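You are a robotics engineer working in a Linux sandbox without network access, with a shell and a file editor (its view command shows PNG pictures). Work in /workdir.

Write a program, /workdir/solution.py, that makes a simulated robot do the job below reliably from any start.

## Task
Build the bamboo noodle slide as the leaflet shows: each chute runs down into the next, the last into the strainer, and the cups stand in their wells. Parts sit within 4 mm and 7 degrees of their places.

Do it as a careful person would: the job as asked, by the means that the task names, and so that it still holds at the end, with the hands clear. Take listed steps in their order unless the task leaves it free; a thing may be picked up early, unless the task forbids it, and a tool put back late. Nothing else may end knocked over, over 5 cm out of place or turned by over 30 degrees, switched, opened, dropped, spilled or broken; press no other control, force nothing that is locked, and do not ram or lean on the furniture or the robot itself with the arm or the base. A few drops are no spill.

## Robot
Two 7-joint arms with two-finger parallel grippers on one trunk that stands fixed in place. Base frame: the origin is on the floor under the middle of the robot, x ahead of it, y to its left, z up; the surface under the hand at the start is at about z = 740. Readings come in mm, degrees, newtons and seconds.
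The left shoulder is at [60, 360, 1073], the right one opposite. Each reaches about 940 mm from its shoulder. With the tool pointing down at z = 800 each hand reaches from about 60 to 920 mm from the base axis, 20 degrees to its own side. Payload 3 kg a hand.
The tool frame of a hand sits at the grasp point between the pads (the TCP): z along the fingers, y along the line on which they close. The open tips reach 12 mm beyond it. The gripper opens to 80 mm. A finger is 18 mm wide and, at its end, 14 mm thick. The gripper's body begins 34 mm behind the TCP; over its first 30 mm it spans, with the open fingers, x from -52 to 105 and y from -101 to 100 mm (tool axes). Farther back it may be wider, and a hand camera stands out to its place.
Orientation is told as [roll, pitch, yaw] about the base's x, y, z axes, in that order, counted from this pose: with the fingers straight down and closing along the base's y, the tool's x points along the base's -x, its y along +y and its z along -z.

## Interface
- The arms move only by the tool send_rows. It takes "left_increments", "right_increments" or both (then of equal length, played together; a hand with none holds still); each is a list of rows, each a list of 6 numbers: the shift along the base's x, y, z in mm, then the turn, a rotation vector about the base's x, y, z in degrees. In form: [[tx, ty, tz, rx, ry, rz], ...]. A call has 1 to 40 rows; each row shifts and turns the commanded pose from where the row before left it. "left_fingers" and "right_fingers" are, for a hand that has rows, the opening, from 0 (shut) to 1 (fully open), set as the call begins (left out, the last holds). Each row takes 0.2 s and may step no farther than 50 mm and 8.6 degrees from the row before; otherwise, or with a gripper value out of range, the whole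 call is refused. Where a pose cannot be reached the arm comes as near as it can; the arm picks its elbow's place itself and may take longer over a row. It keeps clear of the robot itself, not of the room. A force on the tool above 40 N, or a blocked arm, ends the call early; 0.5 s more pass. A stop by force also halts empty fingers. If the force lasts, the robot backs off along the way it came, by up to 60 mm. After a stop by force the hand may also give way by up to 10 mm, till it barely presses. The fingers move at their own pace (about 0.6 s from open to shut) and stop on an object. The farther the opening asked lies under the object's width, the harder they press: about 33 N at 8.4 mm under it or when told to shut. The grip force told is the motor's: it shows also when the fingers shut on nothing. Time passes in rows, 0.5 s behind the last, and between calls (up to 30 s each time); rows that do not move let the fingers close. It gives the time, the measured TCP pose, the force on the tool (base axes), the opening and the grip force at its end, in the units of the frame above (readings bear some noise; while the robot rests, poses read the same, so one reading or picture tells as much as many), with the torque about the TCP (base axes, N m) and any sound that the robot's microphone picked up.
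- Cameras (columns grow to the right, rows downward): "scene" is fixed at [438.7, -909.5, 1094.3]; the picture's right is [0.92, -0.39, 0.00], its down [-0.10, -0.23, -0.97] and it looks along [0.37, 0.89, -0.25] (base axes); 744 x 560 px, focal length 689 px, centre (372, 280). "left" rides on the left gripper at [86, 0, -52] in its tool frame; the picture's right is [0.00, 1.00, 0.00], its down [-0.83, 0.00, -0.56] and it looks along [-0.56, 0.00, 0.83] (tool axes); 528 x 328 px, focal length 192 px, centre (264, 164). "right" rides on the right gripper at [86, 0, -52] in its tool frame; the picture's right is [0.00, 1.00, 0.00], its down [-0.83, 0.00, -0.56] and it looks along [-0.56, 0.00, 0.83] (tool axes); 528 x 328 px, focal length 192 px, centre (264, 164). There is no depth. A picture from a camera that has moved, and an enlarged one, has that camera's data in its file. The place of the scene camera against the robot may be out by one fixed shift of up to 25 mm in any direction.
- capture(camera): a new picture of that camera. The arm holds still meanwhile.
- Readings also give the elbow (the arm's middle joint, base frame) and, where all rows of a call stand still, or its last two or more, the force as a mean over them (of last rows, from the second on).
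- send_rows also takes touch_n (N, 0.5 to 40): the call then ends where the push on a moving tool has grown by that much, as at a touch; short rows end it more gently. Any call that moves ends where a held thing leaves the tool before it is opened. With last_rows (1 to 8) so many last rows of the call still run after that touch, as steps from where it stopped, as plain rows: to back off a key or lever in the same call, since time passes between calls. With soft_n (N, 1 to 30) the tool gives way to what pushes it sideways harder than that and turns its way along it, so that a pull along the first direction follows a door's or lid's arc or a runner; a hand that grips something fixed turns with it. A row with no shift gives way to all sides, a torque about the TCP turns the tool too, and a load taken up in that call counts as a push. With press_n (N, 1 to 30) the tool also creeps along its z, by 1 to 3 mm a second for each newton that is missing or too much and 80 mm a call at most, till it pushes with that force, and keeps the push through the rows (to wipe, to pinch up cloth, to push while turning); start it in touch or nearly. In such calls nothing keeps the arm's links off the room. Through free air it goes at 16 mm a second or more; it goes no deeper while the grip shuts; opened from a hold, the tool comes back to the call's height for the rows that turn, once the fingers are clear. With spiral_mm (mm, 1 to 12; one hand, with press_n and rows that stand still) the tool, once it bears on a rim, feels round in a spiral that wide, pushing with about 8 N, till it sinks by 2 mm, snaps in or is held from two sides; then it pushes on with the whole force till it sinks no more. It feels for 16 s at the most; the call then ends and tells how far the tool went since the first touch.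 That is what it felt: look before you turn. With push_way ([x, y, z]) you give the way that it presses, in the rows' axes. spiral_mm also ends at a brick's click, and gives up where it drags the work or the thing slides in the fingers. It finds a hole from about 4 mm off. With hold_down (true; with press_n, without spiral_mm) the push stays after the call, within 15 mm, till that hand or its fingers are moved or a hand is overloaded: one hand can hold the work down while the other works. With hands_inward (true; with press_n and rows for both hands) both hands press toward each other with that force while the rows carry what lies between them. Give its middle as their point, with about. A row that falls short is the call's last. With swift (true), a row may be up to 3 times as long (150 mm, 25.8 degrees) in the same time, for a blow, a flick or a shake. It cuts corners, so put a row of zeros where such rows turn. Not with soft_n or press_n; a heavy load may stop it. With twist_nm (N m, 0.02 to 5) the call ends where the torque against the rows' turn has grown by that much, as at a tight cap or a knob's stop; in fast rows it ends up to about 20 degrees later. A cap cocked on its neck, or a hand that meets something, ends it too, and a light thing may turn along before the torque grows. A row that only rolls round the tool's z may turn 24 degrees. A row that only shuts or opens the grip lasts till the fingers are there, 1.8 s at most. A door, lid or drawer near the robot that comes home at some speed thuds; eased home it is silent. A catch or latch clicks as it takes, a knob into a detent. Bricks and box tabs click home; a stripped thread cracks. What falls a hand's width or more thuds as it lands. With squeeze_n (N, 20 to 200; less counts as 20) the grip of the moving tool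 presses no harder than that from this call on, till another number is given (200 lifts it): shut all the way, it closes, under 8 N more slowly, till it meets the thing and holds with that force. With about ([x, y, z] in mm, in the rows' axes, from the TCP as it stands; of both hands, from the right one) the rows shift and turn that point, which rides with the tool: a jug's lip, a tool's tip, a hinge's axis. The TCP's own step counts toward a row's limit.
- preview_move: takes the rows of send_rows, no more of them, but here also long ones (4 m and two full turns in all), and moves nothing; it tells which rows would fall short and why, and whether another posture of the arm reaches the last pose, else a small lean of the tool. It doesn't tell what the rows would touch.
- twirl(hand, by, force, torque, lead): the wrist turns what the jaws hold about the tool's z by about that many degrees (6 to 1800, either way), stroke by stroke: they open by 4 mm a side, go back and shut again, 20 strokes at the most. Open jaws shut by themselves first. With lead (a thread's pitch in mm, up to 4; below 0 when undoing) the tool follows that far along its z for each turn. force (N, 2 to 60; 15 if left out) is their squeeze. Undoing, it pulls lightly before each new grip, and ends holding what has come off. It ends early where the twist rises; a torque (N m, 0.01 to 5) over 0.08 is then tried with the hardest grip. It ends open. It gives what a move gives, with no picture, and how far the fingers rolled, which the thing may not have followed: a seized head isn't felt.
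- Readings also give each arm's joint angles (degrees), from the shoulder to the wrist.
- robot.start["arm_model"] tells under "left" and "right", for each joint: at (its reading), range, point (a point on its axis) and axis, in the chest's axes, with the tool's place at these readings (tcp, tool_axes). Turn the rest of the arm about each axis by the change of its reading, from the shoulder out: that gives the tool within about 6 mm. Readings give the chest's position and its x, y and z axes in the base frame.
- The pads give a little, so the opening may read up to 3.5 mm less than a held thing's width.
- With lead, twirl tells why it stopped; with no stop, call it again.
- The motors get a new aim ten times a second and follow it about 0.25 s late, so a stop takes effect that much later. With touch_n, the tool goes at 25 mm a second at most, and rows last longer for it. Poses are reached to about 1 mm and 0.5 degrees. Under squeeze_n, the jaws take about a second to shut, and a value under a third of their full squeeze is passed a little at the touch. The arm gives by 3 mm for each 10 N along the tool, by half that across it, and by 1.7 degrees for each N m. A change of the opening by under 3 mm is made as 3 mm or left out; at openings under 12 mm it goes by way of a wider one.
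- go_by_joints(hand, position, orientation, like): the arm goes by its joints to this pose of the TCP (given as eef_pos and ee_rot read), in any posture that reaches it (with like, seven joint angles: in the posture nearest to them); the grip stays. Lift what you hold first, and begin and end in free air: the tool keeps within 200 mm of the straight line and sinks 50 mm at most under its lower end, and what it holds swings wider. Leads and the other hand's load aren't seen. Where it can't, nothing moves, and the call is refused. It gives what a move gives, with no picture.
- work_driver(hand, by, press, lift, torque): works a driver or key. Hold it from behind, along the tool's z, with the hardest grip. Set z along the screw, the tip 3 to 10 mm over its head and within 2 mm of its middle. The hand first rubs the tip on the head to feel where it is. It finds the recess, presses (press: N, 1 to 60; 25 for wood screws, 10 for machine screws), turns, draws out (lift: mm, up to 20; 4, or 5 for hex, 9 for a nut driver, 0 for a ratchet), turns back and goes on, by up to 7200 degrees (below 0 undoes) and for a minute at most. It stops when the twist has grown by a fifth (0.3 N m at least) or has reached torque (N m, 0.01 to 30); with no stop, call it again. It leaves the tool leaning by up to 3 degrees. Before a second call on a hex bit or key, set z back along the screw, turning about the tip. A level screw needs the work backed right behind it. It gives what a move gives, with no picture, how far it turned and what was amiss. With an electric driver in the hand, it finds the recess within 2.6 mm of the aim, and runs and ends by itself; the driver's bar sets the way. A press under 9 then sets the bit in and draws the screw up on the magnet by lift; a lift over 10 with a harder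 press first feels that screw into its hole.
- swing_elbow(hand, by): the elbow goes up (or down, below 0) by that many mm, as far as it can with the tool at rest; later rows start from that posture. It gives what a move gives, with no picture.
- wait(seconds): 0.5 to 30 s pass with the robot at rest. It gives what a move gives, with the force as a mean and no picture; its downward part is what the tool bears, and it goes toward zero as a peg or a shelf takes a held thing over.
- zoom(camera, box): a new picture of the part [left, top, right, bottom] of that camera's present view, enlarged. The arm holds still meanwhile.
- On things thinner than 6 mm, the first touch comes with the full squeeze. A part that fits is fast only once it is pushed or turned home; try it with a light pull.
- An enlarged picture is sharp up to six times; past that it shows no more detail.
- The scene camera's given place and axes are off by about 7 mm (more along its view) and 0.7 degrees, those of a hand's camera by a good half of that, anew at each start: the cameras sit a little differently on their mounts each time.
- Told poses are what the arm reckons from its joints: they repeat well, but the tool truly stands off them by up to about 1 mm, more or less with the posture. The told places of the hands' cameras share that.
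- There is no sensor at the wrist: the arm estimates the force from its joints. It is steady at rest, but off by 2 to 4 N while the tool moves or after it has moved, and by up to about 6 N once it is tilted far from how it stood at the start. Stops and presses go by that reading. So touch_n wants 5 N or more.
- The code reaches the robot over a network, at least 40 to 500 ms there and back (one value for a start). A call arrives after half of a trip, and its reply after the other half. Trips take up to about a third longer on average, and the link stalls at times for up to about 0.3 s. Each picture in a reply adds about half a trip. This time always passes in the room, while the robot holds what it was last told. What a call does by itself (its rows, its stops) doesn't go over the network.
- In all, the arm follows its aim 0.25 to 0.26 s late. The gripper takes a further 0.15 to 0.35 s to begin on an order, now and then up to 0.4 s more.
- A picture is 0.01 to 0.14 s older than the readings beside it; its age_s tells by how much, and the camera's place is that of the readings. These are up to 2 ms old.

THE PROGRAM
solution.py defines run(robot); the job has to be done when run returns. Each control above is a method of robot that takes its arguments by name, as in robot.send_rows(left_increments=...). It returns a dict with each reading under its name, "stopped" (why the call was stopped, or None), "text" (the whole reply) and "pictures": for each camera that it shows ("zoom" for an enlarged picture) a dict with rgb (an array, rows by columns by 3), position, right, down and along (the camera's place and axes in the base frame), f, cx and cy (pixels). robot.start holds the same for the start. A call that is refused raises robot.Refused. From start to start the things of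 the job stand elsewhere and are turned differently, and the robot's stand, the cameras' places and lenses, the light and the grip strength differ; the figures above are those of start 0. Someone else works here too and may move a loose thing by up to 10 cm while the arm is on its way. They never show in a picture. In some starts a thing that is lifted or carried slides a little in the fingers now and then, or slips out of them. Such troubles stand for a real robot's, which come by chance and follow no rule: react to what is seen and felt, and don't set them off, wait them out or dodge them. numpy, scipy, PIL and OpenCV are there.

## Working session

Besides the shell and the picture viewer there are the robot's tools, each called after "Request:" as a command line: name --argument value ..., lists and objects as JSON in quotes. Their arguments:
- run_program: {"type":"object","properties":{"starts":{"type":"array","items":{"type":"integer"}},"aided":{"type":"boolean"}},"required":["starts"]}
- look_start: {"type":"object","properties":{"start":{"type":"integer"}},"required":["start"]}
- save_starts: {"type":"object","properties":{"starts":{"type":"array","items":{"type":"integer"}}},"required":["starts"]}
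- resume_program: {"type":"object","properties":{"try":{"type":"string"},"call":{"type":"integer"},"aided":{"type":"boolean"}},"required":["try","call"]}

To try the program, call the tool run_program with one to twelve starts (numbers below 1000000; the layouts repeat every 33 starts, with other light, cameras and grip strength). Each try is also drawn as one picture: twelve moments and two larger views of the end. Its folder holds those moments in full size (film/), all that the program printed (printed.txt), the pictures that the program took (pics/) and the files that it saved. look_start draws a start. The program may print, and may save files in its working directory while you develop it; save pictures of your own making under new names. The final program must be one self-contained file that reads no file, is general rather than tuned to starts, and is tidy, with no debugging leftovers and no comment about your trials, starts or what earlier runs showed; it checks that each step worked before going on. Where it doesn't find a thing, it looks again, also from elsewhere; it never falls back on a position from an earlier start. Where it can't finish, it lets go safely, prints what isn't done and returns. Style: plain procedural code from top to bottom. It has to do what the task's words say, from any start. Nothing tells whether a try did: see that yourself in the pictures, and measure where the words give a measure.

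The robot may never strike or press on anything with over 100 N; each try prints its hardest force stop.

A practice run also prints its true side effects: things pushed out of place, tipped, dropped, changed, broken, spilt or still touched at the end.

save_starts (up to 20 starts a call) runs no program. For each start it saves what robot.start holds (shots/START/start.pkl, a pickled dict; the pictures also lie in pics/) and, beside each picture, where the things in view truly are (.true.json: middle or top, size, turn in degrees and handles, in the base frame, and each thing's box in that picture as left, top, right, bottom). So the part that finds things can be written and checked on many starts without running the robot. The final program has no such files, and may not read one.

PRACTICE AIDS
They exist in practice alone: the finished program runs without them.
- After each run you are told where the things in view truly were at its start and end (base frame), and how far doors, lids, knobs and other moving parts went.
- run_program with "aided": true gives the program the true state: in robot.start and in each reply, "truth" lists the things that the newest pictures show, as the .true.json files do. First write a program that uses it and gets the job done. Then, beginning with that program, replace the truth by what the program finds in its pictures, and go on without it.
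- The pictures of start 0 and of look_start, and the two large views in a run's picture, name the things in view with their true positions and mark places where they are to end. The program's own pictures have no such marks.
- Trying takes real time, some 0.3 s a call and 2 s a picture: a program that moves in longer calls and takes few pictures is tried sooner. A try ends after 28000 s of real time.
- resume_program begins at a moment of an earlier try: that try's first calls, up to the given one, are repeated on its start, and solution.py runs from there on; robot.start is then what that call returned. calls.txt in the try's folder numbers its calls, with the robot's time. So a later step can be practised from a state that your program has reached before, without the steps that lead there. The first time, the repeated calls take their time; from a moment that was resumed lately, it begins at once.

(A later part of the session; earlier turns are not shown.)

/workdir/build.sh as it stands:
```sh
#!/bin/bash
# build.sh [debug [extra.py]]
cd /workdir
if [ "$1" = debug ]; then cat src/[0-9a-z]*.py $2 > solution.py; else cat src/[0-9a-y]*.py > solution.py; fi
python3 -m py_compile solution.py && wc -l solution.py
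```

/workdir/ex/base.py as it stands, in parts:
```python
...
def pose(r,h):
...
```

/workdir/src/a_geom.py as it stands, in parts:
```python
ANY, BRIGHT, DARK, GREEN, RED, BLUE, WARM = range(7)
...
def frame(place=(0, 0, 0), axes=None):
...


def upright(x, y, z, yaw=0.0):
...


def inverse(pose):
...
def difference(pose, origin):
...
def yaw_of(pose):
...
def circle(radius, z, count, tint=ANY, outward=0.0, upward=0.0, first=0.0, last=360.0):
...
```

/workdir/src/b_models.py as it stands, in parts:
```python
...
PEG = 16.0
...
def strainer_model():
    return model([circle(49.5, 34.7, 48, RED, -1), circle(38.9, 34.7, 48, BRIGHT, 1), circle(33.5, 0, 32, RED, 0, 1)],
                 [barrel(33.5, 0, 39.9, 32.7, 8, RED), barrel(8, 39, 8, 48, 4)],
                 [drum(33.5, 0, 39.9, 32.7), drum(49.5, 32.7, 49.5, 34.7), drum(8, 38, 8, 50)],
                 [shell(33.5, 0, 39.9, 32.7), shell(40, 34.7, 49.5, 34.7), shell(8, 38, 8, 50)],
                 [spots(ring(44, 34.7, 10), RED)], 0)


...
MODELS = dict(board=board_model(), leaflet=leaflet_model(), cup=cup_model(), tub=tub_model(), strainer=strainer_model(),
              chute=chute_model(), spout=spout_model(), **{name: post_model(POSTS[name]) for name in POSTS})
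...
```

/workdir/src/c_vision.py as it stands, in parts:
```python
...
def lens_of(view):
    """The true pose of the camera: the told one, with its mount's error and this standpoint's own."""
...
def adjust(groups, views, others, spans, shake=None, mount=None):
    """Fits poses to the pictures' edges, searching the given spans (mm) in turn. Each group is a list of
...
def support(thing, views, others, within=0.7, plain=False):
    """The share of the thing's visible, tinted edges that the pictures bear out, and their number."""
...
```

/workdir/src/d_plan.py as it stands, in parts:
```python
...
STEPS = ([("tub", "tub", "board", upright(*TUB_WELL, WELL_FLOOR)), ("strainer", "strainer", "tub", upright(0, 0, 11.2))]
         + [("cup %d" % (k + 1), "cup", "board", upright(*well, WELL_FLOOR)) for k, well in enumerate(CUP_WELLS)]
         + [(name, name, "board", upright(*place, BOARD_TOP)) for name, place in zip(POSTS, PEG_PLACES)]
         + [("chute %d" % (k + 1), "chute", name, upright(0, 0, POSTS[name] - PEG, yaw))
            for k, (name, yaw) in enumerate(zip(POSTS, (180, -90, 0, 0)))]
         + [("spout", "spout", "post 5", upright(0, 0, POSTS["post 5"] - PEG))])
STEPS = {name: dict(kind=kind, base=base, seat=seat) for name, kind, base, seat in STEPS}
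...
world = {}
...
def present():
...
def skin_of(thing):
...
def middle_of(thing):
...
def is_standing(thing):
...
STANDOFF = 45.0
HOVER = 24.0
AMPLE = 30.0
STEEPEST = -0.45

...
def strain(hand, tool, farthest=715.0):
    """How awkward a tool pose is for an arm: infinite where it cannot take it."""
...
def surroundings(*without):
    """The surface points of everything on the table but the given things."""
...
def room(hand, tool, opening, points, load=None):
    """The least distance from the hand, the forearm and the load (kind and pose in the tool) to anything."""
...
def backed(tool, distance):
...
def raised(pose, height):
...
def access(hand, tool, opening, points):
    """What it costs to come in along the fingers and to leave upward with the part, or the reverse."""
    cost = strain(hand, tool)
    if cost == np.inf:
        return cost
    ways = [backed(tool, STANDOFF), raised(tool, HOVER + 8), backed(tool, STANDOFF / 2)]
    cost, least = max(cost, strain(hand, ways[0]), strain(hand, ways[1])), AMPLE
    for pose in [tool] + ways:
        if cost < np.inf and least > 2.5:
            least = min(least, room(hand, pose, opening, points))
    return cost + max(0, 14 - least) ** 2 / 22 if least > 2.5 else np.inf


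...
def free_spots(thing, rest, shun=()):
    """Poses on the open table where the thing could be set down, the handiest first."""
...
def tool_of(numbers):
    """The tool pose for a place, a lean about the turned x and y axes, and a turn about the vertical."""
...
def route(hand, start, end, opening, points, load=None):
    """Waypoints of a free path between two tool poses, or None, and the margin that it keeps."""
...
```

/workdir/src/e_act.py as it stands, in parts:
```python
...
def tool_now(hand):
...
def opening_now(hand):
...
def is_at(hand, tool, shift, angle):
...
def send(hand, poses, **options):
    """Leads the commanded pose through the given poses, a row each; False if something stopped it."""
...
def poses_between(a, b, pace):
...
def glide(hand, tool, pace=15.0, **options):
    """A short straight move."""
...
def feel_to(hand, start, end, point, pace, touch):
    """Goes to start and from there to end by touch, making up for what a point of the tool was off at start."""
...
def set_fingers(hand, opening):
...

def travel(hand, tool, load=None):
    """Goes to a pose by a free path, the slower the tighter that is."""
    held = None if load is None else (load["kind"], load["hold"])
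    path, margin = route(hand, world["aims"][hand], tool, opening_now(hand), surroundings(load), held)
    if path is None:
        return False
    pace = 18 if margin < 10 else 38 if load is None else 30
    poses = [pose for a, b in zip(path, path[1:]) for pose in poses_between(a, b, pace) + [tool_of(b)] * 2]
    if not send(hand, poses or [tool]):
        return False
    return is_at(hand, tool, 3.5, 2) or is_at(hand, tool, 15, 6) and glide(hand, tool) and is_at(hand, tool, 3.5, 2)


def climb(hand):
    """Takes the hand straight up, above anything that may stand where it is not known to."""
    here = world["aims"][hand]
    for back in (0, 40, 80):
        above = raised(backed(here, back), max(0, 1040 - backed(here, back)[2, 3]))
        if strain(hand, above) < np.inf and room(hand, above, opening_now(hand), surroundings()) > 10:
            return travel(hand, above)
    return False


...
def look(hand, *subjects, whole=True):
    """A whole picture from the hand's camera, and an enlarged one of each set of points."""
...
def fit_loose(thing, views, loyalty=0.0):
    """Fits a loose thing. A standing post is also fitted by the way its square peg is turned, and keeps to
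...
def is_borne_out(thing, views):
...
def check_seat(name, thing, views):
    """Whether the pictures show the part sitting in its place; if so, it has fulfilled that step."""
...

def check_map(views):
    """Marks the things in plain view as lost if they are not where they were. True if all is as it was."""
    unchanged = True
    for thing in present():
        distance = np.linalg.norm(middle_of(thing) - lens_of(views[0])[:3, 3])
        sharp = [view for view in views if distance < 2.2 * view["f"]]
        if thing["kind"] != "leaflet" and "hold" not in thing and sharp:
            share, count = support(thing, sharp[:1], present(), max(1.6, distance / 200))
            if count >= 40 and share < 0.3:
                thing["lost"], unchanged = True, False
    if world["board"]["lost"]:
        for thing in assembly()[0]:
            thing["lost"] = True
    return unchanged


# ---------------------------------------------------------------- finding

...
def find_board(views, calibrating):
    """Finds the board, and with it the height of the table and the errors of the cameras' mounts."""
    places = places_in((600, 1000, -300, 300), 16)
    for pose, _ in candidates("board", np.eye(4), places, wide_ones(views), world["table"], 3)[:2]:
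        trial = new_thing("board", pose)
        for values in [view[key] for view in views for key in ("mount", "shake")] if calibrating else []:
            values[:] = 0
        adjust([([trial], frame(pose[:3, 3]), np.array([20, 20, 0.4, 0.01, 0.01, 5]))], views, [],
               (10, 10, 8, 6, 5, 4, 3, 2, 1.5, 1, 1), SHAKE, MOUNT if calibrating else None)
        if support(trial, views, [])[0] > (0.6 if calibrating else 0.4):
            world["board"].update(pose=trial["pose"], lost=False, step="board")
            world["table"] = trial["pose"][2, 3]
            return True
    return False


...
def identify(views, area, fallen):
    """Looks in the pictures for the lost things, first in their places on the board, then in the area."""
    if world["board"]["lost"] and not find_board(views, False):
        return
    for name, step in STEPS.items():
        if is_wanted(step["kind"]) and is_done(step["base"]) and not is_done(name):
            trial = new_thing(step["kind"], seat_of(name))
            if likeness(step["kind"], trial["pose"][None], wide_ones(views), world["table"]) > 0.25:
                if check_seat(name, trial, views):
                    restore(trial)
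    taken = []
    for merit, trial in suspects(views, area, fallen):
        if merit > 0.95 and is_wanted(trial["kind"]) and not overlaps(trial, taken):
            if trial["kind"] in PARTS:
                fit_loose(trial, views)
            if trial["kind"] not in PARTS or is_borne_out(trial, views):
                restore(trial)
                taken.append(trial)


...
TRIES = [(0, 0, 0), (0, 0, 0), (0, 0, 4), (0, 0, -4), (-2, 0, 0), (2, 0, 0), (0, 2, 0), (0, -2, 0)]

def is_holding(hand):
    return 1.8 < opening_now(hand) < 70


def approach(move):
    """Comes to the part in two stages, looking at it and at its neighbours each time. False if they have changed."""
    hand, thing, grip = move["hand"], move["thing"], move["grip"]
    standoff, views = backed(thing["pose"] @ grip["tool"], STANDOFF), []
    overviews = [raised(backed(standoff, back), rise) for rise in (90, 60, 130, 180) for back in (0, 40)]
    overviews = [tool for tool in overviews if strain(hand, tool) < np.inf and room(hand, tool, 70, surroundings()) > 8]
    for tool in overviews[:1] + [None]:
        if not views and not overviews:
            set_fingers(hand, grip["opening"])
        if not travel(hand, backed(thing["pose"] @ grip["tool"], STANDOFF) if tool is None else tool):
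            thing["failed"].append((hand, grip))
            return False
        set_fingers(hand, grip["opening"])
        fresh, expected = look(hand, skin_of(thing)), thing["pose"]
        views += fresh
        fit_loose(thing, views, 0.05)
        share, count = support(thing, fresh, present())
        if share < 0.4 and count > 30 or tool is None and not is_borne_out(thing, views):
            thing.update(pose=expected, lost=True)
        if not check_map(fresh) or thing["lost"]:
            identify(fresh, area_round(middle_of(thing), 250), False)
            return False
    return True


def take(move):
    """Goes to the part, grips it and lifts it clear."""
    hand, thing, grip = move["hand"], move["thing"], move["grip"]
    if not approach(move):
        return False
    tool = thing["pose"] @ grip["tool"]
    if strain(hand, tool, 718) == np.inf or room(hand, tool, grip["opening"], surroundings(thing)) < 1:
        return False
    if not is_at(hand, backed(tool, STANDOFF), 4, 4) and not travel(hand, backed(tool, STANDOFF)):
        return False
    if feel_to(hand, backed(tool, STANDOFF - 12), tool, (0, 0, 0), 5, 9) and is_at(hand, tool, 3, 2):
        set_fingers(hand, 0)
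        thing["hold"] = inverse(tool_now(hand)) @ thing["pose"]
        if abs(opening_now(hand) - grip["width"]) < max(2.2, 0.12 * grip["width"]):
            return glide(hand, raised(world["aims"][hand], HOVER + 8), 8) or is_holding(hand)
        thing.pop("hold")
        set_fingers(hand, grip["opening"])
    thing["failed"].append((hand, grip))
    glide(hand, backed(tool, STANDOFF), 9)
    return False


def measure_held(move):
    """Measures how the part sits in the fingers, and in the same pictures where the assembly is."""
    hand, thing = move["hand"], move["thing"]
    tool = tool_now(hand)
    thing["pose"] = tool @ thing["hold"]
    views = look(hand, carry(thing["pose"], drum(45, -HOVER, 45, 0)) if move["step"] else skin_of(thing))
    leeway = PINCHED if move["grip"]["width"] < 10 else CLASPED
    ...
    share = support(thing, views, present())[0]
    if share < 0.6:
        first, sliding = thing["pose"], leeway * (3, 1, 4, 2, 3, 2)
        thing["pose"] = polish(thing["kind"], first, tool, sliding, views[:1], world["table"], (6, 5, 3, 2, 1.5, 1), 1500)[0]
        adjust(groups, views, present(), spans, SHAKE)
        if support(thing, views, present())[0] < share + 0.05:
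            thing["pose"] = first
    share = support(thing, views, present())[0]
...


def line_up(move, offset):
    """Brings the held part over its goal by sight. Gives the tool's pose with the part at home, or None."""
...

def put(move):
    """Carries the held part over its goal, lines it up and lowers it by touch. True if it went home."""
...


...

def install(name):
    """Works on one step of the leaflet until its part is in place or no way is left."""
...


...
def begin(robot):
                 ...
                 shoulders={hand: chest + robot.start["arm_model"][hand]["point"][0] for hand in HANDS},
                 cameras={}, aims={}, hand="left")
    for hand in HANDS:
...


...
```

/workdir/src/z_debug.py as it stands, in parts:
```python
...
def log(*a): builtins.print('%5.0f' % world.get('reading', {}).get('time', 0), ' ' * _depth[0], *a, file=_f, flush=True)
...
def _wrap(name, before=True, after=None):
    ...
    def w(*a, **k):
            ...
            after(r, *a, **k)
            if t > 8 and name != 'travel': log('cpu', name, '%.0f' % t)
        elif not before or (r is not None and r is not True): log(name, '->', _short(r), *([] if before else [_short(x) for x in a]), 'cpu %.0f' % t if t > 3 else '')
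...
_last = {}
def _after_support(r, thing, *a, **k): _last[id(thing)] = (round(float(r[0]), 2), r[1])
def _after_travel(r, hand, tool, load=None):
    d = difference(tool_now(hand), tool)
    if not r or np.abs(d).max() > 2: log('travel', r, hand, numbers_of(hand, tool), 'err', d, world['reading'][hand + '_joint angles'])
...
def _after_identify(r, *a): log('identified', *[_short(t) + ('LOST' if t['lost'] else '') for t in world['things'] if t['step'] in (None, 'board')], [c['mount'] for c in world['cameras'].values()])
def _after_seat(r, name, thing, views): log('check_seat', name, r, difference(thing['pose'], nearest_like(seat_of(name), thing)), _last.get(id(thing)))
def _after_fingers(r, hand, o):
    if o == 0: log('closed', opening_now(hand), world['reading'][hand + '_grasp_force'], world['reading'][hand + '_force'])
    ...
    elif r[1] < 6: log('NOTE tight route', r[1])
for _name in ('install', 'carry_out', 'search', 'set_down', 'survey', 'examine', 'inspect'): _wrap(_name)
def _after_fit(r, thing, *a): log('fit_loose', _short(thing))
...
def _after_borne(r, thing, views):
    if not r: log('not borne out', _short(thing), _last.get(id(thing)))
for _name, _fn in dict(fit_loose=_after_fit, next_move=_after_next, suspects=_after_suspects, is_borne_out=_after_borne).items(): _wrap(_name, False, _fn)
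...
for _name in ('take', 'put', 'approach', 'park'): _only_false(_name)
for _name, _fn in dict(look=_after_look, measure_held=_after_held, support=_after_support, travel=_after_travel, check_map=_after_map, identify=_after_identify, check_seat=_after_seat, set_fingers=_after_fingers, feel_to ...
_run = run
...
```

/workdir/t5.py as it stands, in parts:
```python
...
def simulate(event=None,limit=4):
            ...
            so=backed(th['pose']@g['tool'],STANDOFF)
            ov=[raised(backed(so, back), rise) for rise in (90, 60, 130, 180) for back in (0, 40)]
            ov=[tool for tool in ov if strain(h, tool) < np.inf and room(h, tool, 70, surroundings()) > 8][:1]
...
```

```bash
cd /workdir; cat > ed.py <<'EOF'
def sub(path, old, new):
    s=open(path).read(); assert s.count(old)==1,(path,old,s.count(old)); open(path,'w').write(s.replace(old,new))
def between(path, a, b, new):
    s=open(path).read(); assert s.count(a)==1,(a,s.count(a)); i=s.index(a); j=s.index(b,i+1) if b else len(s); open(path,'w').write(s[:i]+new+s[j:])
P='/workdir/src/d_plan.py'; E='/workdir/src/e_act.py'; M='/workdir/src/b_models.py'; V='/workdir/src/c_vision.py'; Z='/workdir/src/z_debug.py'; G='/workdir/src/a_geom.py'
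EOF
python3 - <<'EOF'
from ed import *
sub(P,"HOVER = 24.0\n","HOVER = 24.0\nLIFT = 32.0\n")
sub(P,"raised(tool, HOVER + 8)","raised(tool, LIFT)")
between(E,'def travel(','def climb(','''def follow(hand, path, pace):
    """Runs along the waypoints, resting a moment at each so that no corner is cut."""
    tool = tool_of(path[-1])
    poses = [pose for a, b in zip(path, path[1:]) for pose in poses_between(a, b, pace) + [tool_of(b)] * 2]
    if not send(hand, poses or [tool]):
        return False
    return is_at(hand, tool, 3.5, 2) or is_at(hand, tool, 15, 6) and glide(hand, tool) and is_at(hand, tool, 3.5, 2)


def travel(hand, tool):
    """Takes the empty hand to a pose by a free path, the slower the tighter that is."""
    path, margin = route(hand, world["aims"][hand], tool, opening_now(hand), surroundings())
    return path is not None and follow(hand, path, 18 if margin < 10 else 38)


''')
between(E,'def check_map(','# ---------------------------------------------------------------- finding','''def is_gone(thing, view):
    """Whether a picture that shows the thing's place well fails to show the thing. What is built needs more proof."""
    distance = np.linalg.norm(middle_of(thing) - lens_of(view)[:3, 3])
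    others, within = [other for other in present() if other is not thing], max(1.6, distance / 200)
    share, count = support(thing, [view], others, within)
    if distance > 2.2 * view["f"] or count < (80 if thing["step"] else 40) or share > 0.5:
        return False
    trial = dict(thing)
    adjust([([trial], frame(middle_of(thing)), np.array([2, 2, 2, 0.3, 0.3, 0.5]))], [view], others, (4, 3, 2))
    return max(share, support(trial, [view], others, within)[0]) < (0.28 if thing["step"] else 0.38)


def check_map(views):
    """Marks the things in plain view as lost if they are not where they were. True if all is as it was."""
    unchanged = True
    for thing in present():
        bears = any(STEPS[other["step"]]["base"] == thing["step"] for other in present() if other["step"] in STEPS)
        exempt = thing["kind"] == "leaflet" or "hold" in thing or thing["step"] in STEPS and (bears or world["board"]["lost"])
        if not exempt and any(is_gone(thing, view) for view in views[:1 if thing["step"] is None else None]):
            thing["lost"], unchanged = True, False
    return unchanged


def lay_board(pose):
    """Puts the board flat on the table at this pose, with all that is built on it."""
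    motion = upright(*pose[:2, 3], world["table"], yaw_of(pose)) @ inverse(world["board"]["pose"])
    for thing in world["things"]:
        if thing["step"] is not None:
            thing["pose"] = motion @ thing["pose"]


''')
sub(E,'''            world["board"].update(pose=trial["pose"], lost=False, step="board")
            world["table"] = trial["pose"][2, 3]
''','''            world["board"].update(lost=False, step="board")
            world["table"] = trial["pose"][2, 3] if calibrating else world["table"]
            lay_board(trial["pose"])
''')
between(E,'def is_holding(','def approach(','''def is_holding(hand):
    """Whether the fingers stand as they did when they had just taken the part."""
    return abs(opening_now(hand) - world["width"]) < 1.5 + 0.05 * world["width"]


''')
sub(E,"for rise in (90, 60, 130, 180) for back in (0, 40)]","for rise in rises for back in (0, 40)]")
sub(E,"    overviews = [raised(backed(standoff","    rises = (max(90, 990 - standoff[2, 3]), 90, 60, 130, 180)\n    overviews = [raised(backed(standoff")
between(E,'def take(','def measure_held(','''def carrying_path(move, start, hold):
    """Waypoints from a tool pose to where the part, held in this way, hovers over its goal, or None."""
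    hand, thing, end = move["hand"], move["thing"], raised(move["goal"], LIFT) @ inverse(hold)
    path = route(hand, start, end, move["grip"]["width"], surroundings(thing), (thing["kind"], hold))[0]
    return path and path + [path[-1] - (0, 0, LIFT - HOVER, 0, 0, 0)]


def take(move):
    """Goes to the part, plans its way, grips it and lifts it clear. Gives that way, or None."""
    hand, thing, grip = move["hand"], move["thing"], move["grip"]
    if not approach(move):
        return None
    tool = thing["pose"] @ grip["tool"]
    if strain(hand, tool, 718) == np.inf or room(hand, tool, grip["opening"], surroundings(thing)) < 1:
        return None
    path = carrying_path(move, raised(tool, LIFT), inverse(grip["tool"]))
    if path and (is_at(hand, backed(tool, STANDOFF), 4, 4) or travel(hand, backed(tool, STANDOFF))):
        if feel_to(hand, backed(tool, STANDOFF - 12), tool, (0, 0, 0), 5, 9) and is_at(hand, tool, 3, 2):
            set_fingers(hand, 0)
            if abs(opening_now(hand) - grip["width"]) < max(2.2, 0.12 * grip["width"]):
                thing["hold"], world["width"] = inverse(tool_now(hand)) @ thing["pose"], opening_now(hand)
                thing["moves"] += 1
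                return path if glide(hand, raised(tool, LIFT), 8) else None
            set_fingers(hand, grip["opening"])
        glide(hand, backed(tool, STANDOFF), 9)
    thing["failed"].append((hand, grip))
    return None


''')
sub(E,'''    if share < 0.6:
''','''    if share < 0.5:
''')
sub(E,'''        if support(thing, views, present())[0] < share + 0.05:
''','''        if support(thing, views, present())[0] < share + 0.05 + np.linalg.norm(difference(thing["pose"], first)) / 90:
''')
between(E,'def put(','def install(','''def put(move, path):
    """Carries the held part over its goal, lines it up and lowers it by touch. True if it went home."""
    hand, thing = move["hand"], move["thing"]
    if not path or not follow(hand, path, 20):
        return False
    for offset in TRIES if move["step"] else TRIES[:2]:
        tool = line_up(move, offset)
        if tool is None:
            return False
        feel_to(hand, raised(tool, PEG + 5), raised(tool, -4), thing["hold"][:3, 3], 2.2, 7)
        if not is_holding(hand):
            return False
        if tool_now(hand)[2, 3] - tool[2, 3] < 3.5:
            return True
        glide(hand, raised(tool, HOVER), 6)
    return False


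def set_down(move, origin):
    """Puts a part that cannot be placed as it is held back on the table; failing that, where it came from."""
    hand, thing, tried = move["hand"], move["thing"], 0
    spots_ = ([origin] if is_standing(dict(pose=origin)) else []) + free_spots(thing, np.eye(4))[:200]
    yaws = range(0, 360, 45) if MODELS[thing["kind"]]["symmetry"] < 360 else [0]
    for goal in (spot @ upright(0, 0, 0, yaw) for spot in spots_ for yaw in yaws):
        if tried < 4 and is_holding(hand):
            if access(hand, goal @ inverse(thing["hold"]), move["grip"]["opening"], surroundings(thing)) < 5:
                tried, aside = tried + 1, dict(move, goal=goal, step=None)
                if put(aside, carrying_path(aside, world["aims"][hand], thing["hold"])):
                    return True
    path = is_holding(hand) and carrying_path(dict(move, goal=origin), world["aims"][hand], inverse(move["grip"]["tool"]))
    if path:
        follow(hand, path, 20)
    return False


def lower_until_borne(move):
    """Lowers whatever the fingers still hold until something bears it, as far as the hand has room."""
    hand, points, depth = move["hand"], surroundings(move["thing"]), 0
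    while depth < 300 and room(hand, raised(world["aims"][hand], -depth - 4), move["grip"]["opening"], points) > 2:
        depth += 4
    glide(hand, raised(world["aims"][hand], -depth), 4, touch_n=6)


def carry_out(move):
    """Makes one move: takes a part, puts it into its place or onto the table, lets go and looks at it."""
    hand, thing, step = move["hand"], move["thing"], move["step"]
    path = take(move)
    if "hold" not in thing:
        return
    origin = thing["pose"]
    is_down = put(move, path)
    if not is_down and is_holding(hand):
        thing["failed"].append((hand, move["grip"]))
        is_down, step = set_down(move, origin), None
    if not is_down and opening_now(hand) > 1.5:
        lower_until_borne(move)
    thing["pose"] = tool_now(hand) @ thing.pop("hold")
    if opening_now(hand) > 1.5:
        set_fingers(hand, move["grip"]["opening"])
        glide(hand, backed(world["aims"][hand], STANDOFF), 9)
    if is_down:
        views = look(hand, skin_of(thing))
        if step:
            thing["lost"] = not check_seat(step, thing, views)
        else:
            fit_loose(thing, views, 0.05)
            thing["lost"] = not is_borne_out(thing, views)
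        check_map(views)
    else:
        thing.update(pose=raised(thing["pose"], world["table"] - skin_of(thing)[:, 2].min()), lost=True)
        world["doubt"] = True
    lay_board(world["board"]["pose"])


''')
sub(E,'cameras={}, aims={}, hand="left")','cameras={}, aims={}, hand="left", width=0.0)')
sub(E,'''    for name, step in STEPS.items():
        if is_wanted''','''    for name, step in STEPS.items():
        if is_wanted''')
sub(M,"circle(49.5, 34.7, 48, RED, -1), circle(38.9","circle(49.5, 34.7, 48, RED, -1), circle(49.5, 32.7, 24, RED, 0, 1), circle(38.9") if 0 else None
sub(Z,"def _after_travel(r, hand, tool, load=None):\n    d = difference(tool_now(hand), tool)","def _after_travel(r, hand, path, pace):\n    tool = tool_of(path[-1]); d = difference(tool_now(hand), tool)")
sub(Z,"travel=_after_travel","follow=_after_travel")
sub(Z,"name != 'travel'","name != 'follow'")
sub(Z,"'examine', 'inspect')","'examine', 'inspect', 'lower_until_borne')")
sub(Z,"def _after_seat(r, name, thing, views): log(","def _after_seat(r, name, thing, views):\n    if r or _depth[0] < 3 and thing in [] or any(thing is t for t in world['things']): log(")
sub(Z,"r or _depth[0] < 3 and thing in [] or any","r or any")
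sub(Z,"if not r: log('not borne out'","if not r and _last.get(id(thing))[0] > 0.25: log('not borne out'")
EOF
sed -i 's/HOVER+8/LIFT/; s/raised(m\[.goal.\]@g\[.tool.\],HOVER)/raised(m["goal"]@g["tool"],LIFT)/; s/for rise in (90, 60, 130, 180)/for rise in (max(90,990-so[2,3]),90, 60, 130, 180)/' t5.py
./build.sh debug; (python3 t5.py 0 2 4 6 8 10 12 14 16 18 > /tmp/a.txt & python3 t5.py 1 3 5 7 9 11 13 15 17 19 > /tmp/b.txt; wait); cat /tmp/a.txt /tmp/b.txt
```

```text
1809 solution.py
0 41s 18mv chute 4[chute>600,175] r 5.7 w4 l23; chute 4 l 4.9 w4 l31
2 44s 19mv chute 2[chute>620,105] r 12.7 w4 l44; chute 4[chute>620,35] l 6.1 w4 l7
4 31s 17mv chute 4[chute>640,245] r 4.6 w4 l31
6 34s 17mv post 1 l 8.0 w33 l23; chute 4[chute>620,0] r 6.5 w4 l13
8 39s 19mv post 1[post 2>640,70] l 0.1 w33 l12; chute 4[chute>600,0] r 4.7 w43 l0
10 34s 18mv post 3 l 4.3 w33 l51; chute 4[chute>620,0] r 6.0 w4 l13
12 34s 17mv post 3 l 5.6 w33 l51; chute 4[chute>620,35] r 4.5 w43 l0
14 38s 19mv post 2[post 5>640,-35] l 0.5 w33 l23; chute 3 r 5.7 w4 l24
16 34s 18mv post 2[post 4>600,-35] l 0.1 w33 l0; chute 4[chute>600,35] r 5.3 w43 l0
18 27s 16mv chute 4[chute>640,245] r 4.8 w4 l23
1 34s 17mv post 3 l 4.0 w33 l51; chute 3 r 6.1 w4 l24
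3 26s 15mv chute 3 r 5.1 w4 l24
5 34s 18mv post 1[post 3>600,35] l 0.0 w33 l0; chute 4[chute>600,35] r 4.1 w43 l12
7 33s 17mv chute 3 r 5.7 w4 l24
9 25s 16mv 
11 39s 19mv post 1[post 3>620,35] l 0.0 w33 l0; post 1[post 4>600,105] l 0.0 w33 l0; chute 4[chute>640,0] r 8.6 w4 l13
13 34s 18mv post 1[post 1>600,0] l 4.4 w33 l23; chute 4[chute>640,-280] r 4.5 w43 l10
15 39s 18mv chute 4[chute>640,210] r 4.2 w4 l19
17 42s 20mv post 1[post 1>620,-35] l 4.6 w33 l23; post 2[post 4>640,-35] l 0.0 w33 l0; chute 4[chute>620,175] r 5.6 w43 l16
19 26s 15mv post 1 l 4.2 w33 l0; chute 3 r 5.0 w4 l24
```

```bash
cd /workdir; cat > ex/sab.py <<'EOF'

# ---- test fixture: lets go of a part at a random point of its way
_follow = follow; _dice = []
_ODDS = dict(tub=.15, strainer=.15, cup=.15, chute=.3, spout=.5)
def follow(hand, path, pace):
    held = [t for t in world['things'] if 'hold' in t]
    if not _dice: _dice.append(np.random.default_rng(int(abs(world['robot'].start['left_eef_pos'][0] * 10)) + 1))
    if held and not held[0].get('dropped') and _dice[0].random() < _ODDS.get(held[0]['kind'], .25):
        held[0]['dropped'] = True
        poses = [pose for a, b in zip(path, path[1:]) for pose in poses_between(a, b, pace) + [tool_of(b)] * 2]
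        k = _dice[0].integers(0, max(1, len(poses) - 6))
        if k and not send(hand, poses[:k]): return False
        send(hand, poses[k:k + 5], **{hand + '_fingers': min(1, (world['width'] + 12) / 80)})
        at = poses[min(k + 2, len(poses) - 1)] @ held[0]['hold']
        log('NOTE let go of', held[0]['kind'], 'at', np.round(at[:3, 3] - (0, 0, 740)), 'row', k, 'of', len(poses))
        send(hand, [world['aims'][hand]], **{hand + '_fingers': 0}); world['doubt'] = True
        return False
    return _follow(hand, path, pace)
EOF
./build.sh debug ex/sab.py
```

```text
1827 solution.py
```

Request:
run_program --starts '[15,16,17,18,19,33,36,37]' --aided true

```text
start 15: the program ran to its end; ended at 2454 s after 1198 calls; force stops 0; side effects: none; picture: runs/013_start15/film.png
truly, at the start (base frame, mm): noodle slide board middle [781.0, -16.0, 759.0], turned -98.0 degrees; shortest bamboo post middle [749.0, 225.0, 769.0], turned -100.0 degrees; short bamboo post middle [740.0, 296.0, 790.0], turned -91.0 degrees; medium bamboo post middle [829.0, 234.0, 812.0], turned -69.0 degrees; tall bamboo post middle [760.0, 404.0, 833.0], turned -112.0 degrees; tallest bamboo post middle [829.0, 322.0, 855.0], turned -112.0 degrees; bamboo chute middle [589.0, -311.0, 765.0], turned -97.0 degrees; bamboo chute middle [666.0, -325.0, 765.0], turned 83.0 degrees; bamboo chute middle [754.0, -340.0, 765.0], turned -82.0 degrees; bamboo chute middle [886.0, -322.0, 765.0], turned 115.0 degrees; bamboo water spout middle [605.0, -175.0, 773.0], turned -83.0 degrees; wooden tub middle [607.0, 268.0, 762.0], turned -87.0 degrees; red strainer middle [655.0, 415.0, 765.0], turned -67.0 degrees; dipping cup middle [580.0, 132.0, 764.0], turned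 -88.0 degrees; dipping cup middle [577.0, 37.0, 764.0], turned -83.0 degrees; dipping cup middle [600.0, -52.0, 764.0], turned -104.0 degrees
truly, at the end (base frame, mm): noodle slide board middle [781.0, -16.0, 759.0], turned -98.0 degrees; shortest bamboo post middle [711.0, -106.0, 791.0], turned -98.0 degrees; short bamboo post middle [776.0, -161.0, 812.0], turned -98.0 degrees; medium bamboo post middle [834.0, -91.0, 834.0], turned -98.0 degrees; tall bamboo post middle [851.0, 27.0, 855.0], turned -98.0 degrees; tallest bamboo post middle [865.0, 126.0, 877.0], turned 172.0 degrees; bamboo chute middle [834.0, -90.0, 915.0], turned -98.0 degrees; bamboo chute middle [710.0, -107.0, 829.0], turned 82.0 degrees; bamboo chute middle [778.0, -161.0, 872.0], turned 172.0 degrees; bamboo chute middle [851.0, 29.0, 958.0], turned -99.0 degrees; bamboo water spout middle [863.0, 112.0, 1009.0], turned -97.0 degrees; wooden tub middle [739.0, -15.0, 776.0], turned -93.0 degrees; red strainer middle [738.0, -13.0, 791.0], turned -60.0 degrees; dipping cup middle [742.0, 143.0, 778.0], turned -81.0 degrees; dipping cup middle [732.0, 75.0, 778.0], turned -75.0 degrees; dipping cup middle [797.0, 101.0, 778.0], turned -96.0 degrees
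The noodle slide is built.

start 16: the program ran to its end; ended at 5700 s after 2381 calls; force stops 5, the hardest at 46 N; side effects: somen post0 on the floor; picture: runs/013_start16/film.png
truly, at the start (base frame, mm): noodle slide board middle [761.0, -6.0, 759.0], turned -92.0 degrees; shortest bamboo post middle [715.0, 251.0, 769.0], turned -102.0 degrees; short bamboo post middle [807.0, 319.0, 790.0], turned -102.0 degrees; medium bamboo post middle [783.0, 233.0, 812.0], turned -74.0 degrees; tall bamboo post middle [797.0, 394.0, 833.0], turned -69.0 degrees; tallest bamboo post middle [857.0, 253.0, 855.0], turned -45.0 degrees; bamboo chute middle [582.0, -324.0, 765.0], turned -91.0 degrees; bamboo chute middle [674.0, -352.0, 765.0], turned 78.0 degrees; bamboo chute middle [763.0, -309.0, 765.0], turned -91.0 degrees; bamboo chute middle [840.0, -313.0, 765.0], turned 80.0 degrees; bamboo water spout middle [592.0, -150.0, 773.0], turned -103.0 degrees; wooden tub middle [616.0, 263.0, 762.0], turned -98.0 degrees; red strainer middle [635.0, 404.0, 765.0], turned -80.0 degrees; dipping cup middle [593.0, 153.0, 764.0], turned -94.0 degrees; dipping cup middle [596.0, 64.0, 764.0], turned -64.0 degrees; dipping cup middle [584.0, -56.0, 764.0], turned -97.0 degrees
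truly, at the end (base frame, mm): noodle slide board middle [809.0, 4.0, 759.0], turned -94.0 degrees; shortest bamboo post middle [414.0, -285.0, 17.0], turned -146.0 degrees; short bamboo post middle [807.0, 319.0, 790.0], turned -102.0 degrees; medium bamboo post middle [783.0, 233.0, 812.0], turned -74.0 degrees; tall bamboo post middle [875.0, 53.0, 855.0], turned -94.0 degrees; tallest bamboo post middle [1012.0, 137.0, 768.0], turned -97.0 degrees; bamboo chute middle [875.0, 55.0, 958.0], turned -94.0 degrees; bamboo chute middle [674.0, -352.0, 765.0], turned 78.0 degrees; bamboo chute middle [763.0, -309.0, 765.0], turned -91.0 degrees; bamboo chute middle [840.0, -313.0, 765.0], turned 80.0 degrees; bamboo water spout middle [645.0, -79.0, 773.0], turned -77.0 degrees; wooden tub middle [639.0, 420.0, 762.0], turned -102.0 degrees; red strainer middle [640.0, 70.0, 765.0], turned -112.0 degrees; dipping cup middle [621.0, -240.0, 764.0], turned -82.0 degrees; dipping cup middle [606.0, -347.0, 764.0], turned -153.0 degrees; dipping cup middle [599.0, -140.0, 764.0], turned 58.0 degrees
ackages/numpy/_core/numeric.py:1755: RuntimeWarning: invalid value encountered in subtract
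  cp0 -= tmp
  multiply(a2, b0, out=cp1)
  multiply(a0, b2, out=tmp)
  cp1 -= tmp
  multiply(a0, b1, out=cp2)
  multiply(a1, b0, out=tmp)
  cp2 -= tmp
solution.py:578: RuntimeWarning: invalid value encountered in divide
  sheet /= np.linalg.norm(sheet, axis=2, keepdims=True) + 1e-6
solution.py:573: RuntimeWarning: overflow encountered in cast
  local = (inverse(lens_of(view)) @ poses).astype(np.float32)
solution.py:575: RuntimeWarning: invalid value encountered in matmul
  points = marks[:, :3] @ axes + local[:, None, :3, 3]
solution.py:575: RuntimeWarning: invalid value encountered in add
  points = marks[:, :3] @ axes + local[:, None, :3, 3]
solution.py:577: RuntimeWarning: invalid value encountered in matmul
  sheet = np.cross(points, marks[:, 3:6] @ axes)
solution.py:580: RuntimeWarning: invalid value encountered in matmul
  sheet *= np.sign((sheet * (marks[:, 6:9] @ axes)).sum(2, keepdims=True) - marks[:, 10:])
solution.py:557: RuntimeWarning: invalid value encountered in divide
  columns = (points[..., 0] / depth * view["f"] + view["centre"][0] + 0.5).astype(np.int32)
solution.py:558: RuntimeWarning: invalid value encountered in divide
  rows = (points[..., 1] / depth * view["f"] + view["centre"][1] + 0.5).astype(np.int32)
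Not done: tub, strainer, cup 1, cup 2, cup 3, post 1, post 2, post 3, chute 1, chute 2, chute 3, chute 4, spout

start 17: the program ran to its end; ended at 1771 s after 818 calls; force stops 0; side effects: somen spout on the floor; picture: runs/013_start17/film.png
truly, at the start (base frame, mm): noodle slide board middle [789.0, -7.0, 759.0], turned -93.0 degrees; shortest bamboo post middle [738.0, 255.0, 769.0], turned -107.0 degrees; short bamboo post middle [786.0, 332.0, 790.0], turned -100.0 degrees; medium bamboo post middle [800.0, 233.0, 812.0], turned -75.0 degrees; tall bamboo post middle [737.0, 393.0, 833.0], turned -103.0 degrees; tallest bamboo post middle [853.0, 303.0, 855.0], turned -118.0 degrees; bamboo chute middle [593.0, -296.0, 765.0], turned -89.0 degrees; bamboo chute middle [667.0, -323.0, 765.0], turned 99.0 degrees; bamboo chute middle [746.0, -323.0, 765.0], turned -96.0 degrees; bamboo chute middle [869.0, -334.0, 765.0], turned 86.0 degrees; bamboo water spout middle [595.0, -161.0, 773.0], turned -91.0 degrees; wooden tub middle [606.0, 247.0, 762.0], turned -90.0 degrees; red strainer middle [629.0, 420.0, 765.0], turned -101.0 degrees; dipping cup middle [625.0, 145.0, 764.0], turned -81.0 degrees; dipping cup middle [590.0, 50.0, 764.0], turned -78.0 degrees; dipping cup middle [613.0, -53.0, 764.0], turned -110.0 degrees
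truly, at the end (base frame, mm): noodle slide board middle [789.0, -7.0, 759.0], turned -93.0 degrees; shortest bamboo post middle [727.0, -103.0, 791.0], turned 177.0 degrees; short bamboo post middle [797.0, -152.0, 812.0], turned 178.0 degrees; medium bamboo post middle [849.0, -77.0, 834.0], turned -93.0 degrees; tall bamboo post middle [855.0, 43.0, 855.0], turned -3.0 degrees; tallest bamboo post middle [861.0, 142.0, 877.0], turned -94.0 degrees; bamboo chute middle [849.0, -76.0, 915.0], turned -93.0 degrees; bamboo chute middle [798.0, -152.0, 872.0], turned 177.0 degrees; bamboo chute middle [728.0, -104.0, 829.0], turned 87.0 degrees; bamboo chute middle [856.0, 44.0, 958.0], turned -93.0 degrees; wooden tub middle [747.0, -9.0, 776.0], turned -89.0 degrees; red strainer middle [747.0, -9.0, 791.0], turned -109.0 degrees; dipping cup middle [733.0, 79.0, 778.0], turned -85.0 degrees; dipping cup middle [795.0, 110.0, 778.0], turned 11.0 degrees; dipping cup middle [737.0, 148.0, 778.0], turned -84.0 degrees; brass drip valve middle [604.0, 719.0, 788.0], turned -90.0 degrees
Not done: spout

start 18: the program ran to its end; ended at 1216 s after 612 calls; force stops 0; side effects: none; picture: runs/013_start18/film.png
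truly, at the start (base frame, mm): noodle slide board middle [751.0, -16.0, 759.0], turned -93.0 degrees; shortest bamboo post middle [742.0, 251.0, 769.0], turned -93.0 degrees; short bamboo post middle [747.0, 334.0, 790.0], turned -87.0 degrees; medium bamboo post middle [827.0, 218.0, 812.0], turned -115.0 degrees; tall bamboo post middle [830.0, 331.0, 833.0], turned -59.0 degrees; tallest bamboo post middle [955.0, 180.0, 855.0], turned -74.0 degrees; bamboo chute middle [604.0, -355.0, 765.0], turned -98.0 degrees; bamboo chute middle [678.0, -306.0, 765.0], turned 88.0 degrees; bamboo chute middle [755.0, -305.0, 765.0], turned -89.0 degrees; bamboo chute middle [904.0, -322.0, 765.0], turned 74.0 degrees; bamboo water spout middle [582.0, -140.0, 773.0], turned -102.0 degrees; wooden tub middle [623.0, 264.0, 762.0], turned -98.0 degrees; red strainer middle [636.0, 424.0, 765.0], turned -91.0 degrees; dipping cup middle [584.0, 125.0, 764.0], turned -81.0 degrees; dipping cup middle [581.0, 33.0, 764.0], turned -97.0 degrees; dipping cup middle [598.0, -40.0, 764.0], turned -90.0 degrees
truly, at the end (base frame, mm): noodle slide board middle [751.0, -15.0, 759.0], turned -93.0 degrees; shortest bamboo post middle [689.0, -110.0, 791.0], turned -93.0 degrees; short bamboo post middle [758.0, -159.0, 812.0], turned 177.0 degrees; medium bamboo post middle [720.0, -148.0, 779.0], turned -6.0 degrees; tall bamboo post middle [817.0, 35.0, 855.0], turned -93.0 degrees; tallest bamboo post middle [822.0, 135.0, 877.0], turned -3.0 degrees; bamboo chute middle [758.0, 33.0, 791.0], turned -59.0 degrees; bamboo chute middle [759.0, -159.0, 872.0], turned 177.0 degrees; bamboo chute middle [689.0, -111.0, 829.0], turned 87.0 degrees; bamboo chute middle [817.0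, 36.0, 958.0], turned -93.0 degrees; bamboo water spout middle [821.0, 120.0, 1009.0], turned -93.0 degrees; wooden tub middle [709.0, -16.0, 776.0], turned -79.0 degrees; red strainer middle [708.0, -17.0, 791.0], turned -94.0 degrees; dipping cup middle [695.0, 72.0, 778.0], turned -85.0 degrees; dipping cup middle [756.0, 104.0, 778.0], turned -70.0 degrees; dipping cup middle [698.0, 141.0, 778.0], turned -85.0 degrees
Not done: post 3, chute 3

start 19: the program ran to its end; ended at 1414 s after 599 calls; force stops 0; side effects: none; picture: runs/013_start19/film.png
truly, at the start (base frame, mm): noodle slide board middle [759.0, 1.0, 759.0], turned -90.0 degrees; shortest bamboo post middle [722.0, 233.0, 769.0], turned -81.0 degrees; short bamboo post middle [727.0, 307.0, 790.0], turned -91.0 degrees; medium bamboo post middle [824.0, 272.0, 812.0], turned -57.0 degrees; tall bamboo post middle [797.0, 383.0, 833.0], turned -84.0 degrees; tallest bamboo post middle [891.0, 330.0, 855.0], turned -103.0 degrees; bamboo chute middle [583.0, -308.0, 765.0], turned -81.0 degrees; bamboo chute middle [682.0, -295.0, 765.0], turned 91.0 degrees; bamboo chute middle [752.0, -353.0, 765.0], turned -90.0 degrees; bamboo chute middle [863.0, -314.0, 765.0], turned 117.0 degrees; bamboo water spout middle [595.0, -173.0, 773.0], turned -82.0 degrees; wooden tub middle [636.0, 267.0, 762.0], turned -89.0 degrees; red strainer middle [620.0, 389.0, 765.0], turned -85.0 degrees; dipping cup middle [585.0, 158.0, 764.0], turned -109.0 degrees; dipping cup middle [593.0, 43.0, 764.0], turned -117.0 degrees; dipping cup middle [574.0, -43.0, 764.0], turned -90.0 degrees
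truly, at the end (base frame, mm): noodle slide board middle [759.0, 1.0, 759.0], turned -90.0 degrees; shortest bamboo post middle [703.0, -98.0, 791.0], turned -90.0 degrees; short bamboo post middle [775.0, -143.0, 812.0], turned 179.0 degrees; medium bamboo post middle [822.0, -66.0, 834.0], turned -90.0 degrees; tall bamboo post middle [823.0, 54.0, 855.0], turned -90.0 degrees; tallest bamboo post middle [822.0, 154.0, 877.0], turned -90.0 degrees; bamboo chute middle [702.0, -100.0, 829.0], turned 90.0 degrees; bamboo chute middle [823.0, 55.0, 958.0], turned -90.0 degrees; bamboo chute middle [823.0, -65.0, 915.0], turned -90.0 degrees; bamboo chute middle [776.0, -143.0, 872.0], turned 179.0 degrees; bamboo water spout middle [775.0, 46.0, 792.0], turned -112.0 degrees; wooden tub middle [715.0, -4.0, 776.0], turned -90.0 degrees; red strainer middle [716.0, -8.0, 791.0], turned -86.0 degrees; dipping cup middle [699.0, 83.0, 778.0], turned -108.0 degrees; dipping cup middle [698.0, 154.0, 778.0], turned -146.0 degrees; dipping cup middle [759.0, 118.0, 778.0], turned -90.0 degrees
Not done: spout

start 33: the program ran to its end; ended at 972 s after 473 calls; force stops 0; side effects: none; picture: runs/013_start33/film.png
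truly, at the start (base frame, mm): noodle slide board middle [754.0, -25.0, 759.0], turned -91.0 degrees; shortest bamboo post middle [783.0, 271.0, 769.0], turned -129.0 degrees; short bamboo post middle [873.0, 291.0, 790.0], turned -63.0 degrees; medium bamboo post middle [823.0, 208.0, 812.0], turned -98.0 degrees; tall bamboo post middle [759.0, 371.0, 833.0], turned -52.0 degrees; tallest bamboo post middle [938.0, 209.0, 855.0], turned -72.0 degrees; bamboo chute middle [591.0, -306.0, 765.0], turned -74.0 degrees; bamboo chute middle [677.0, -309.0, 765.0], turned 85.0 degrees; bamboo chute middle [768.0, -337.0, 765.0], turned -91.0 degrees; bamboo chute middle [887.0, -327.0, 765.0], turned 88.0 degrees; bamboo water spout middle [593.0, -137.0, 773.0], turned -108.0 degrees; wooden tub middle [604.0, 257.0, 762.0], turned -86.0 degrees; red strainer middle [664.0, 415.0, 765.0], turned -91.0 degrees; dipping cup middle [604.0, 148.0, 764.0], turned -95.0 degrees; dipping cup middle [591.0, 70.0, 764.0], turned -92.0 degrees; dipping cup middle [599.0, -4.0, 764.0], turned -93.0 degrees
truly, at the end (base frame, mm): noodle slide board middle [754.0, -25.0, 759.0], turned -91.0 degrees; shortest bamboo post middle [600.0, 37.0, 769.0], turned -90.0 degrees; short bamboo post middle [873.0, 291.0, 790.0], turned -63.0 degrees; medium bamboo post middle [823.0, 208.0, 812.0], turned -98.0 degrees; tall bamboo post middle [759.0, 371.0, 833.0], turned -52.0 degrees; tallest bamboo post middle [938.0, 209.0, 855.0], turned -72.0 degrees; bamboo chute middle [591.0, -306.0, 765.0], turned -74.0 degrees; bamboo chute middle [677.0, -309.0, 765.0], turned 85.0 degrees; bamboo chute middle [768.0, -337.0, 765.0], turned -91.0 degrees; bamboo chute middle [887.0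, -327.0, 765.0], turned 88.0 degrees; bamboo water spout middle [593.0, -137.0, 773.0], turned -108.0 degrees; wooden tub middle [713.0, -29.0, 776.0], turned -85.0 degrees; red strainer middle [711.0, -28.0, 791.0], turned -92.0 degrees; dipping cup middle [696.0, 128.0, 778.0], turned -106.0 degrees; dipping cup middle [755.0, 92.0, 778.0], turned -92.0 degrees; dipping cup middle [695.0, 58.0, 778.0], turned -93.0 degrees
Not done: cup 1, cup 3, post 1, post 2, post 3, post 4, post 5, chute 1, chute 2, chute 3, chute 4, spout

start 36: the program ran to its end; ended at 10072 s after 5734 calls; force stops 0; side effects: none; picture: runs/013_start36/film.png
truly, at the start (base frame, mm): noodle slide board middle [764.0, -8.0, 759.0], turned -96.0 degrees; shortest bamboo post middle [720.0, 238.0, 769.0], turned -102.0 degrees; short bamboo post middle [739.0, 309.0, 790.0], turned -124.0 degrees; medium bamboo post middle [835.0, 267.0, 812.0], turned -96.0 degrees; tall bamboo post middle [740.0, 376.0, 833.0], turned -104.0 degrees; tallest bamboo post middle [855.0, 338.0, 855.0], turned -49.0 degrees; bamboo chute middle [601.0, -290.0, 765.0], turned -94.0 degrees; bamboo chute middle [684.0, -335.0, 765.0], turned 84.0 degrees; bamboo chute middle [762.0, -305.0, 765.0], turned -99.0 degrees; bamboo chute middle [845.0, -337.0, 765.0], turned 89.0 degrees; bamboo water spout middle [592.0, -137.0, 773.0], turned -101.0 degrees; wooden tub middle [622.0, 260.0, 762.0], turned -90.0 degrees; red strainer middle [626.0, 401.0, 765.0], turned -64.0 degrees; dipping cup middle [598.0, 154.0, 764.0], turned -79.0 degrees; dipping cup middle [590.0, 45.0, 764.0], turned -102.0 degrees; dipping cup middle [588.0, -34.0, 764.0], turned -84.0 degrees
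truly, at the end (base frame, mm): noodle slide board middle [764.0, -8.0, 759.0], turned -96.0 degrees; shortest bamboo post middle [720.0, 238.0, 769.0], turned -102.0 degrees; short bamboo post middle [739.0, 309.0, 790.0], turned -124.0 degrees; medium bamboo post middle [835.0, 267.0, 812.0], turned -96.0 degrees; tall bamboo post middle [740.0, 376.0, 833.0], turned -104.0 degrees; tallest bamboo post middle [855.0, 338.0, 855.0], turned -49.0 degrees; bamboo chute middle [601.0, -290.0, 765.0], turned -94.0 degrees; bamboo chute middle [684.0, -335.0, 765.0], turned 84.0 degrees; bamboo chute middle [762.0, -305.0, 765.0], turned -99.0 degrees; bamboo chute middle [845.0, -337.0, 765.0], turned 89.0 degrees; bamboo water spout middle [592.0, -137.0, 773.0], turned -101.0 degrees; wooden tub middle [722.0, -8.0, 776.0], turned -95.0 degrees; red strainer middle [714.0, 81.0, 796.0], turned -59.0 degrees; dipping cup middle [598.0, 154.0, 764.0], turned -79.0 degrees; dipping cup middle [590.0, 45.0, 764.0], turned -102.0 degrees; dipping cup middle [588.0, -34.0, 764.0], turned -84.0 degrees
Not done: strainer, cup 1, cup 2, cup 3, post 1, post 2, post 3, post 4, post 5, chute 1, chute 2, chute 3, chute 4, spout

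start 37: the program ran to its end; ended at 1168 s after 560 calls; force stops 0; side effects: none; picture: runs/013_start37/film.png
truly, at the start (base frame, mm): noodle slide board middle [751.0, -23.0, 759.0], turned -88.0 degrees; shortest bamboo post middle [727.0, 285.0, 769.0], turned -101.0 degrees; short bamboo post middle [843.0, 315.0, 790.0], turned -83.0 degrees; medium bamboo post middle [835.0, 224.0, 812.0], turned -75.0 degrees; tall bamboo post middle [784.0, 379.0, 833.0], turned -120.0 degrees; tallest bamboo post middle [959.0, 220.0, 855.0], turned -69.0 degrees; bamboo chute middle [605.0, -338.0, 765.0], turned -85.0 degrees; bamboo chute middle [689.0, -339.0, 765.0], turned 90.0 degrees; bamboo chute middle [772.0, -330.0, 765.0], turned -91.0 degrees; bamboo chute middle [838.0, -320.0, 765.0], turned 94.0 degrees; bamboo water spout middle [597.0, -139.0, 773.0], turned -95.0 degrees; wooden tub middle [622.0, 260.0, 762.0], turned -90.0 degrees; red strainer middle [670.0, 389.0, 765.0], turned -95.0 degrees; dipping cup middle [580.0, 161.0, 764.0], turned -102.0 degrees; dipping cup middle [583.0, 36.0, 764.0], turned -76.0 degrees; dipping cup middle [589.0, -44.0, 764.0], turned -84.0 degrees
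truly, at the end (base frame, mm): noodle slide board middle [751.0, -23.0, 759.0], turned -88.0 degrees; shortest bamboo post middle [698.0, -124.0, 791.0], turned -177.0 degrees; short bamboo post middle [772.0, -166.0, 812.0], turned -88.0 degrees; medium bamboo post middle [817.0, -87.0, 834.0], turned -88.0 degrees; tall bamboo post middle [812.0, 33.0, 855.0], turned -177.0 degrees; tallest bamboo post middle [808.0, 133.0, 877.0], turned 92.0 degrees; bamboo chute middle [817.0, -86.0, 915.0], turned -88.0 degrees; bamboo chute middle [731.0, -175.0, 782.0], turned 64.0 degrees; bamboo chute middle [774.0, -165.0, 872.0], turned -177.0 degrees; bamboo chute middle [698.0, -125.0, 829.0], turned 93.0 degrees; bamboo water spout middle [770.0, 37.0, 795.0], turned 60.0 degrees; wooden tub middle [709.0, -29.0, 776.0], turned -87.0 degrees; red strainer middle [707.0, -29.0, 791.0], turned -94.0 degrees; dipping cup middle [745.0, 96.0, 778.0], turned -100.0 degrees; dipping cup middle [688.0, 58.0, 778.0], turned -74.0 degrees; dipping cup middle [684.0, 127.0, 778.0], turned -97.0 degrees
Not done: chute 4, spout
```

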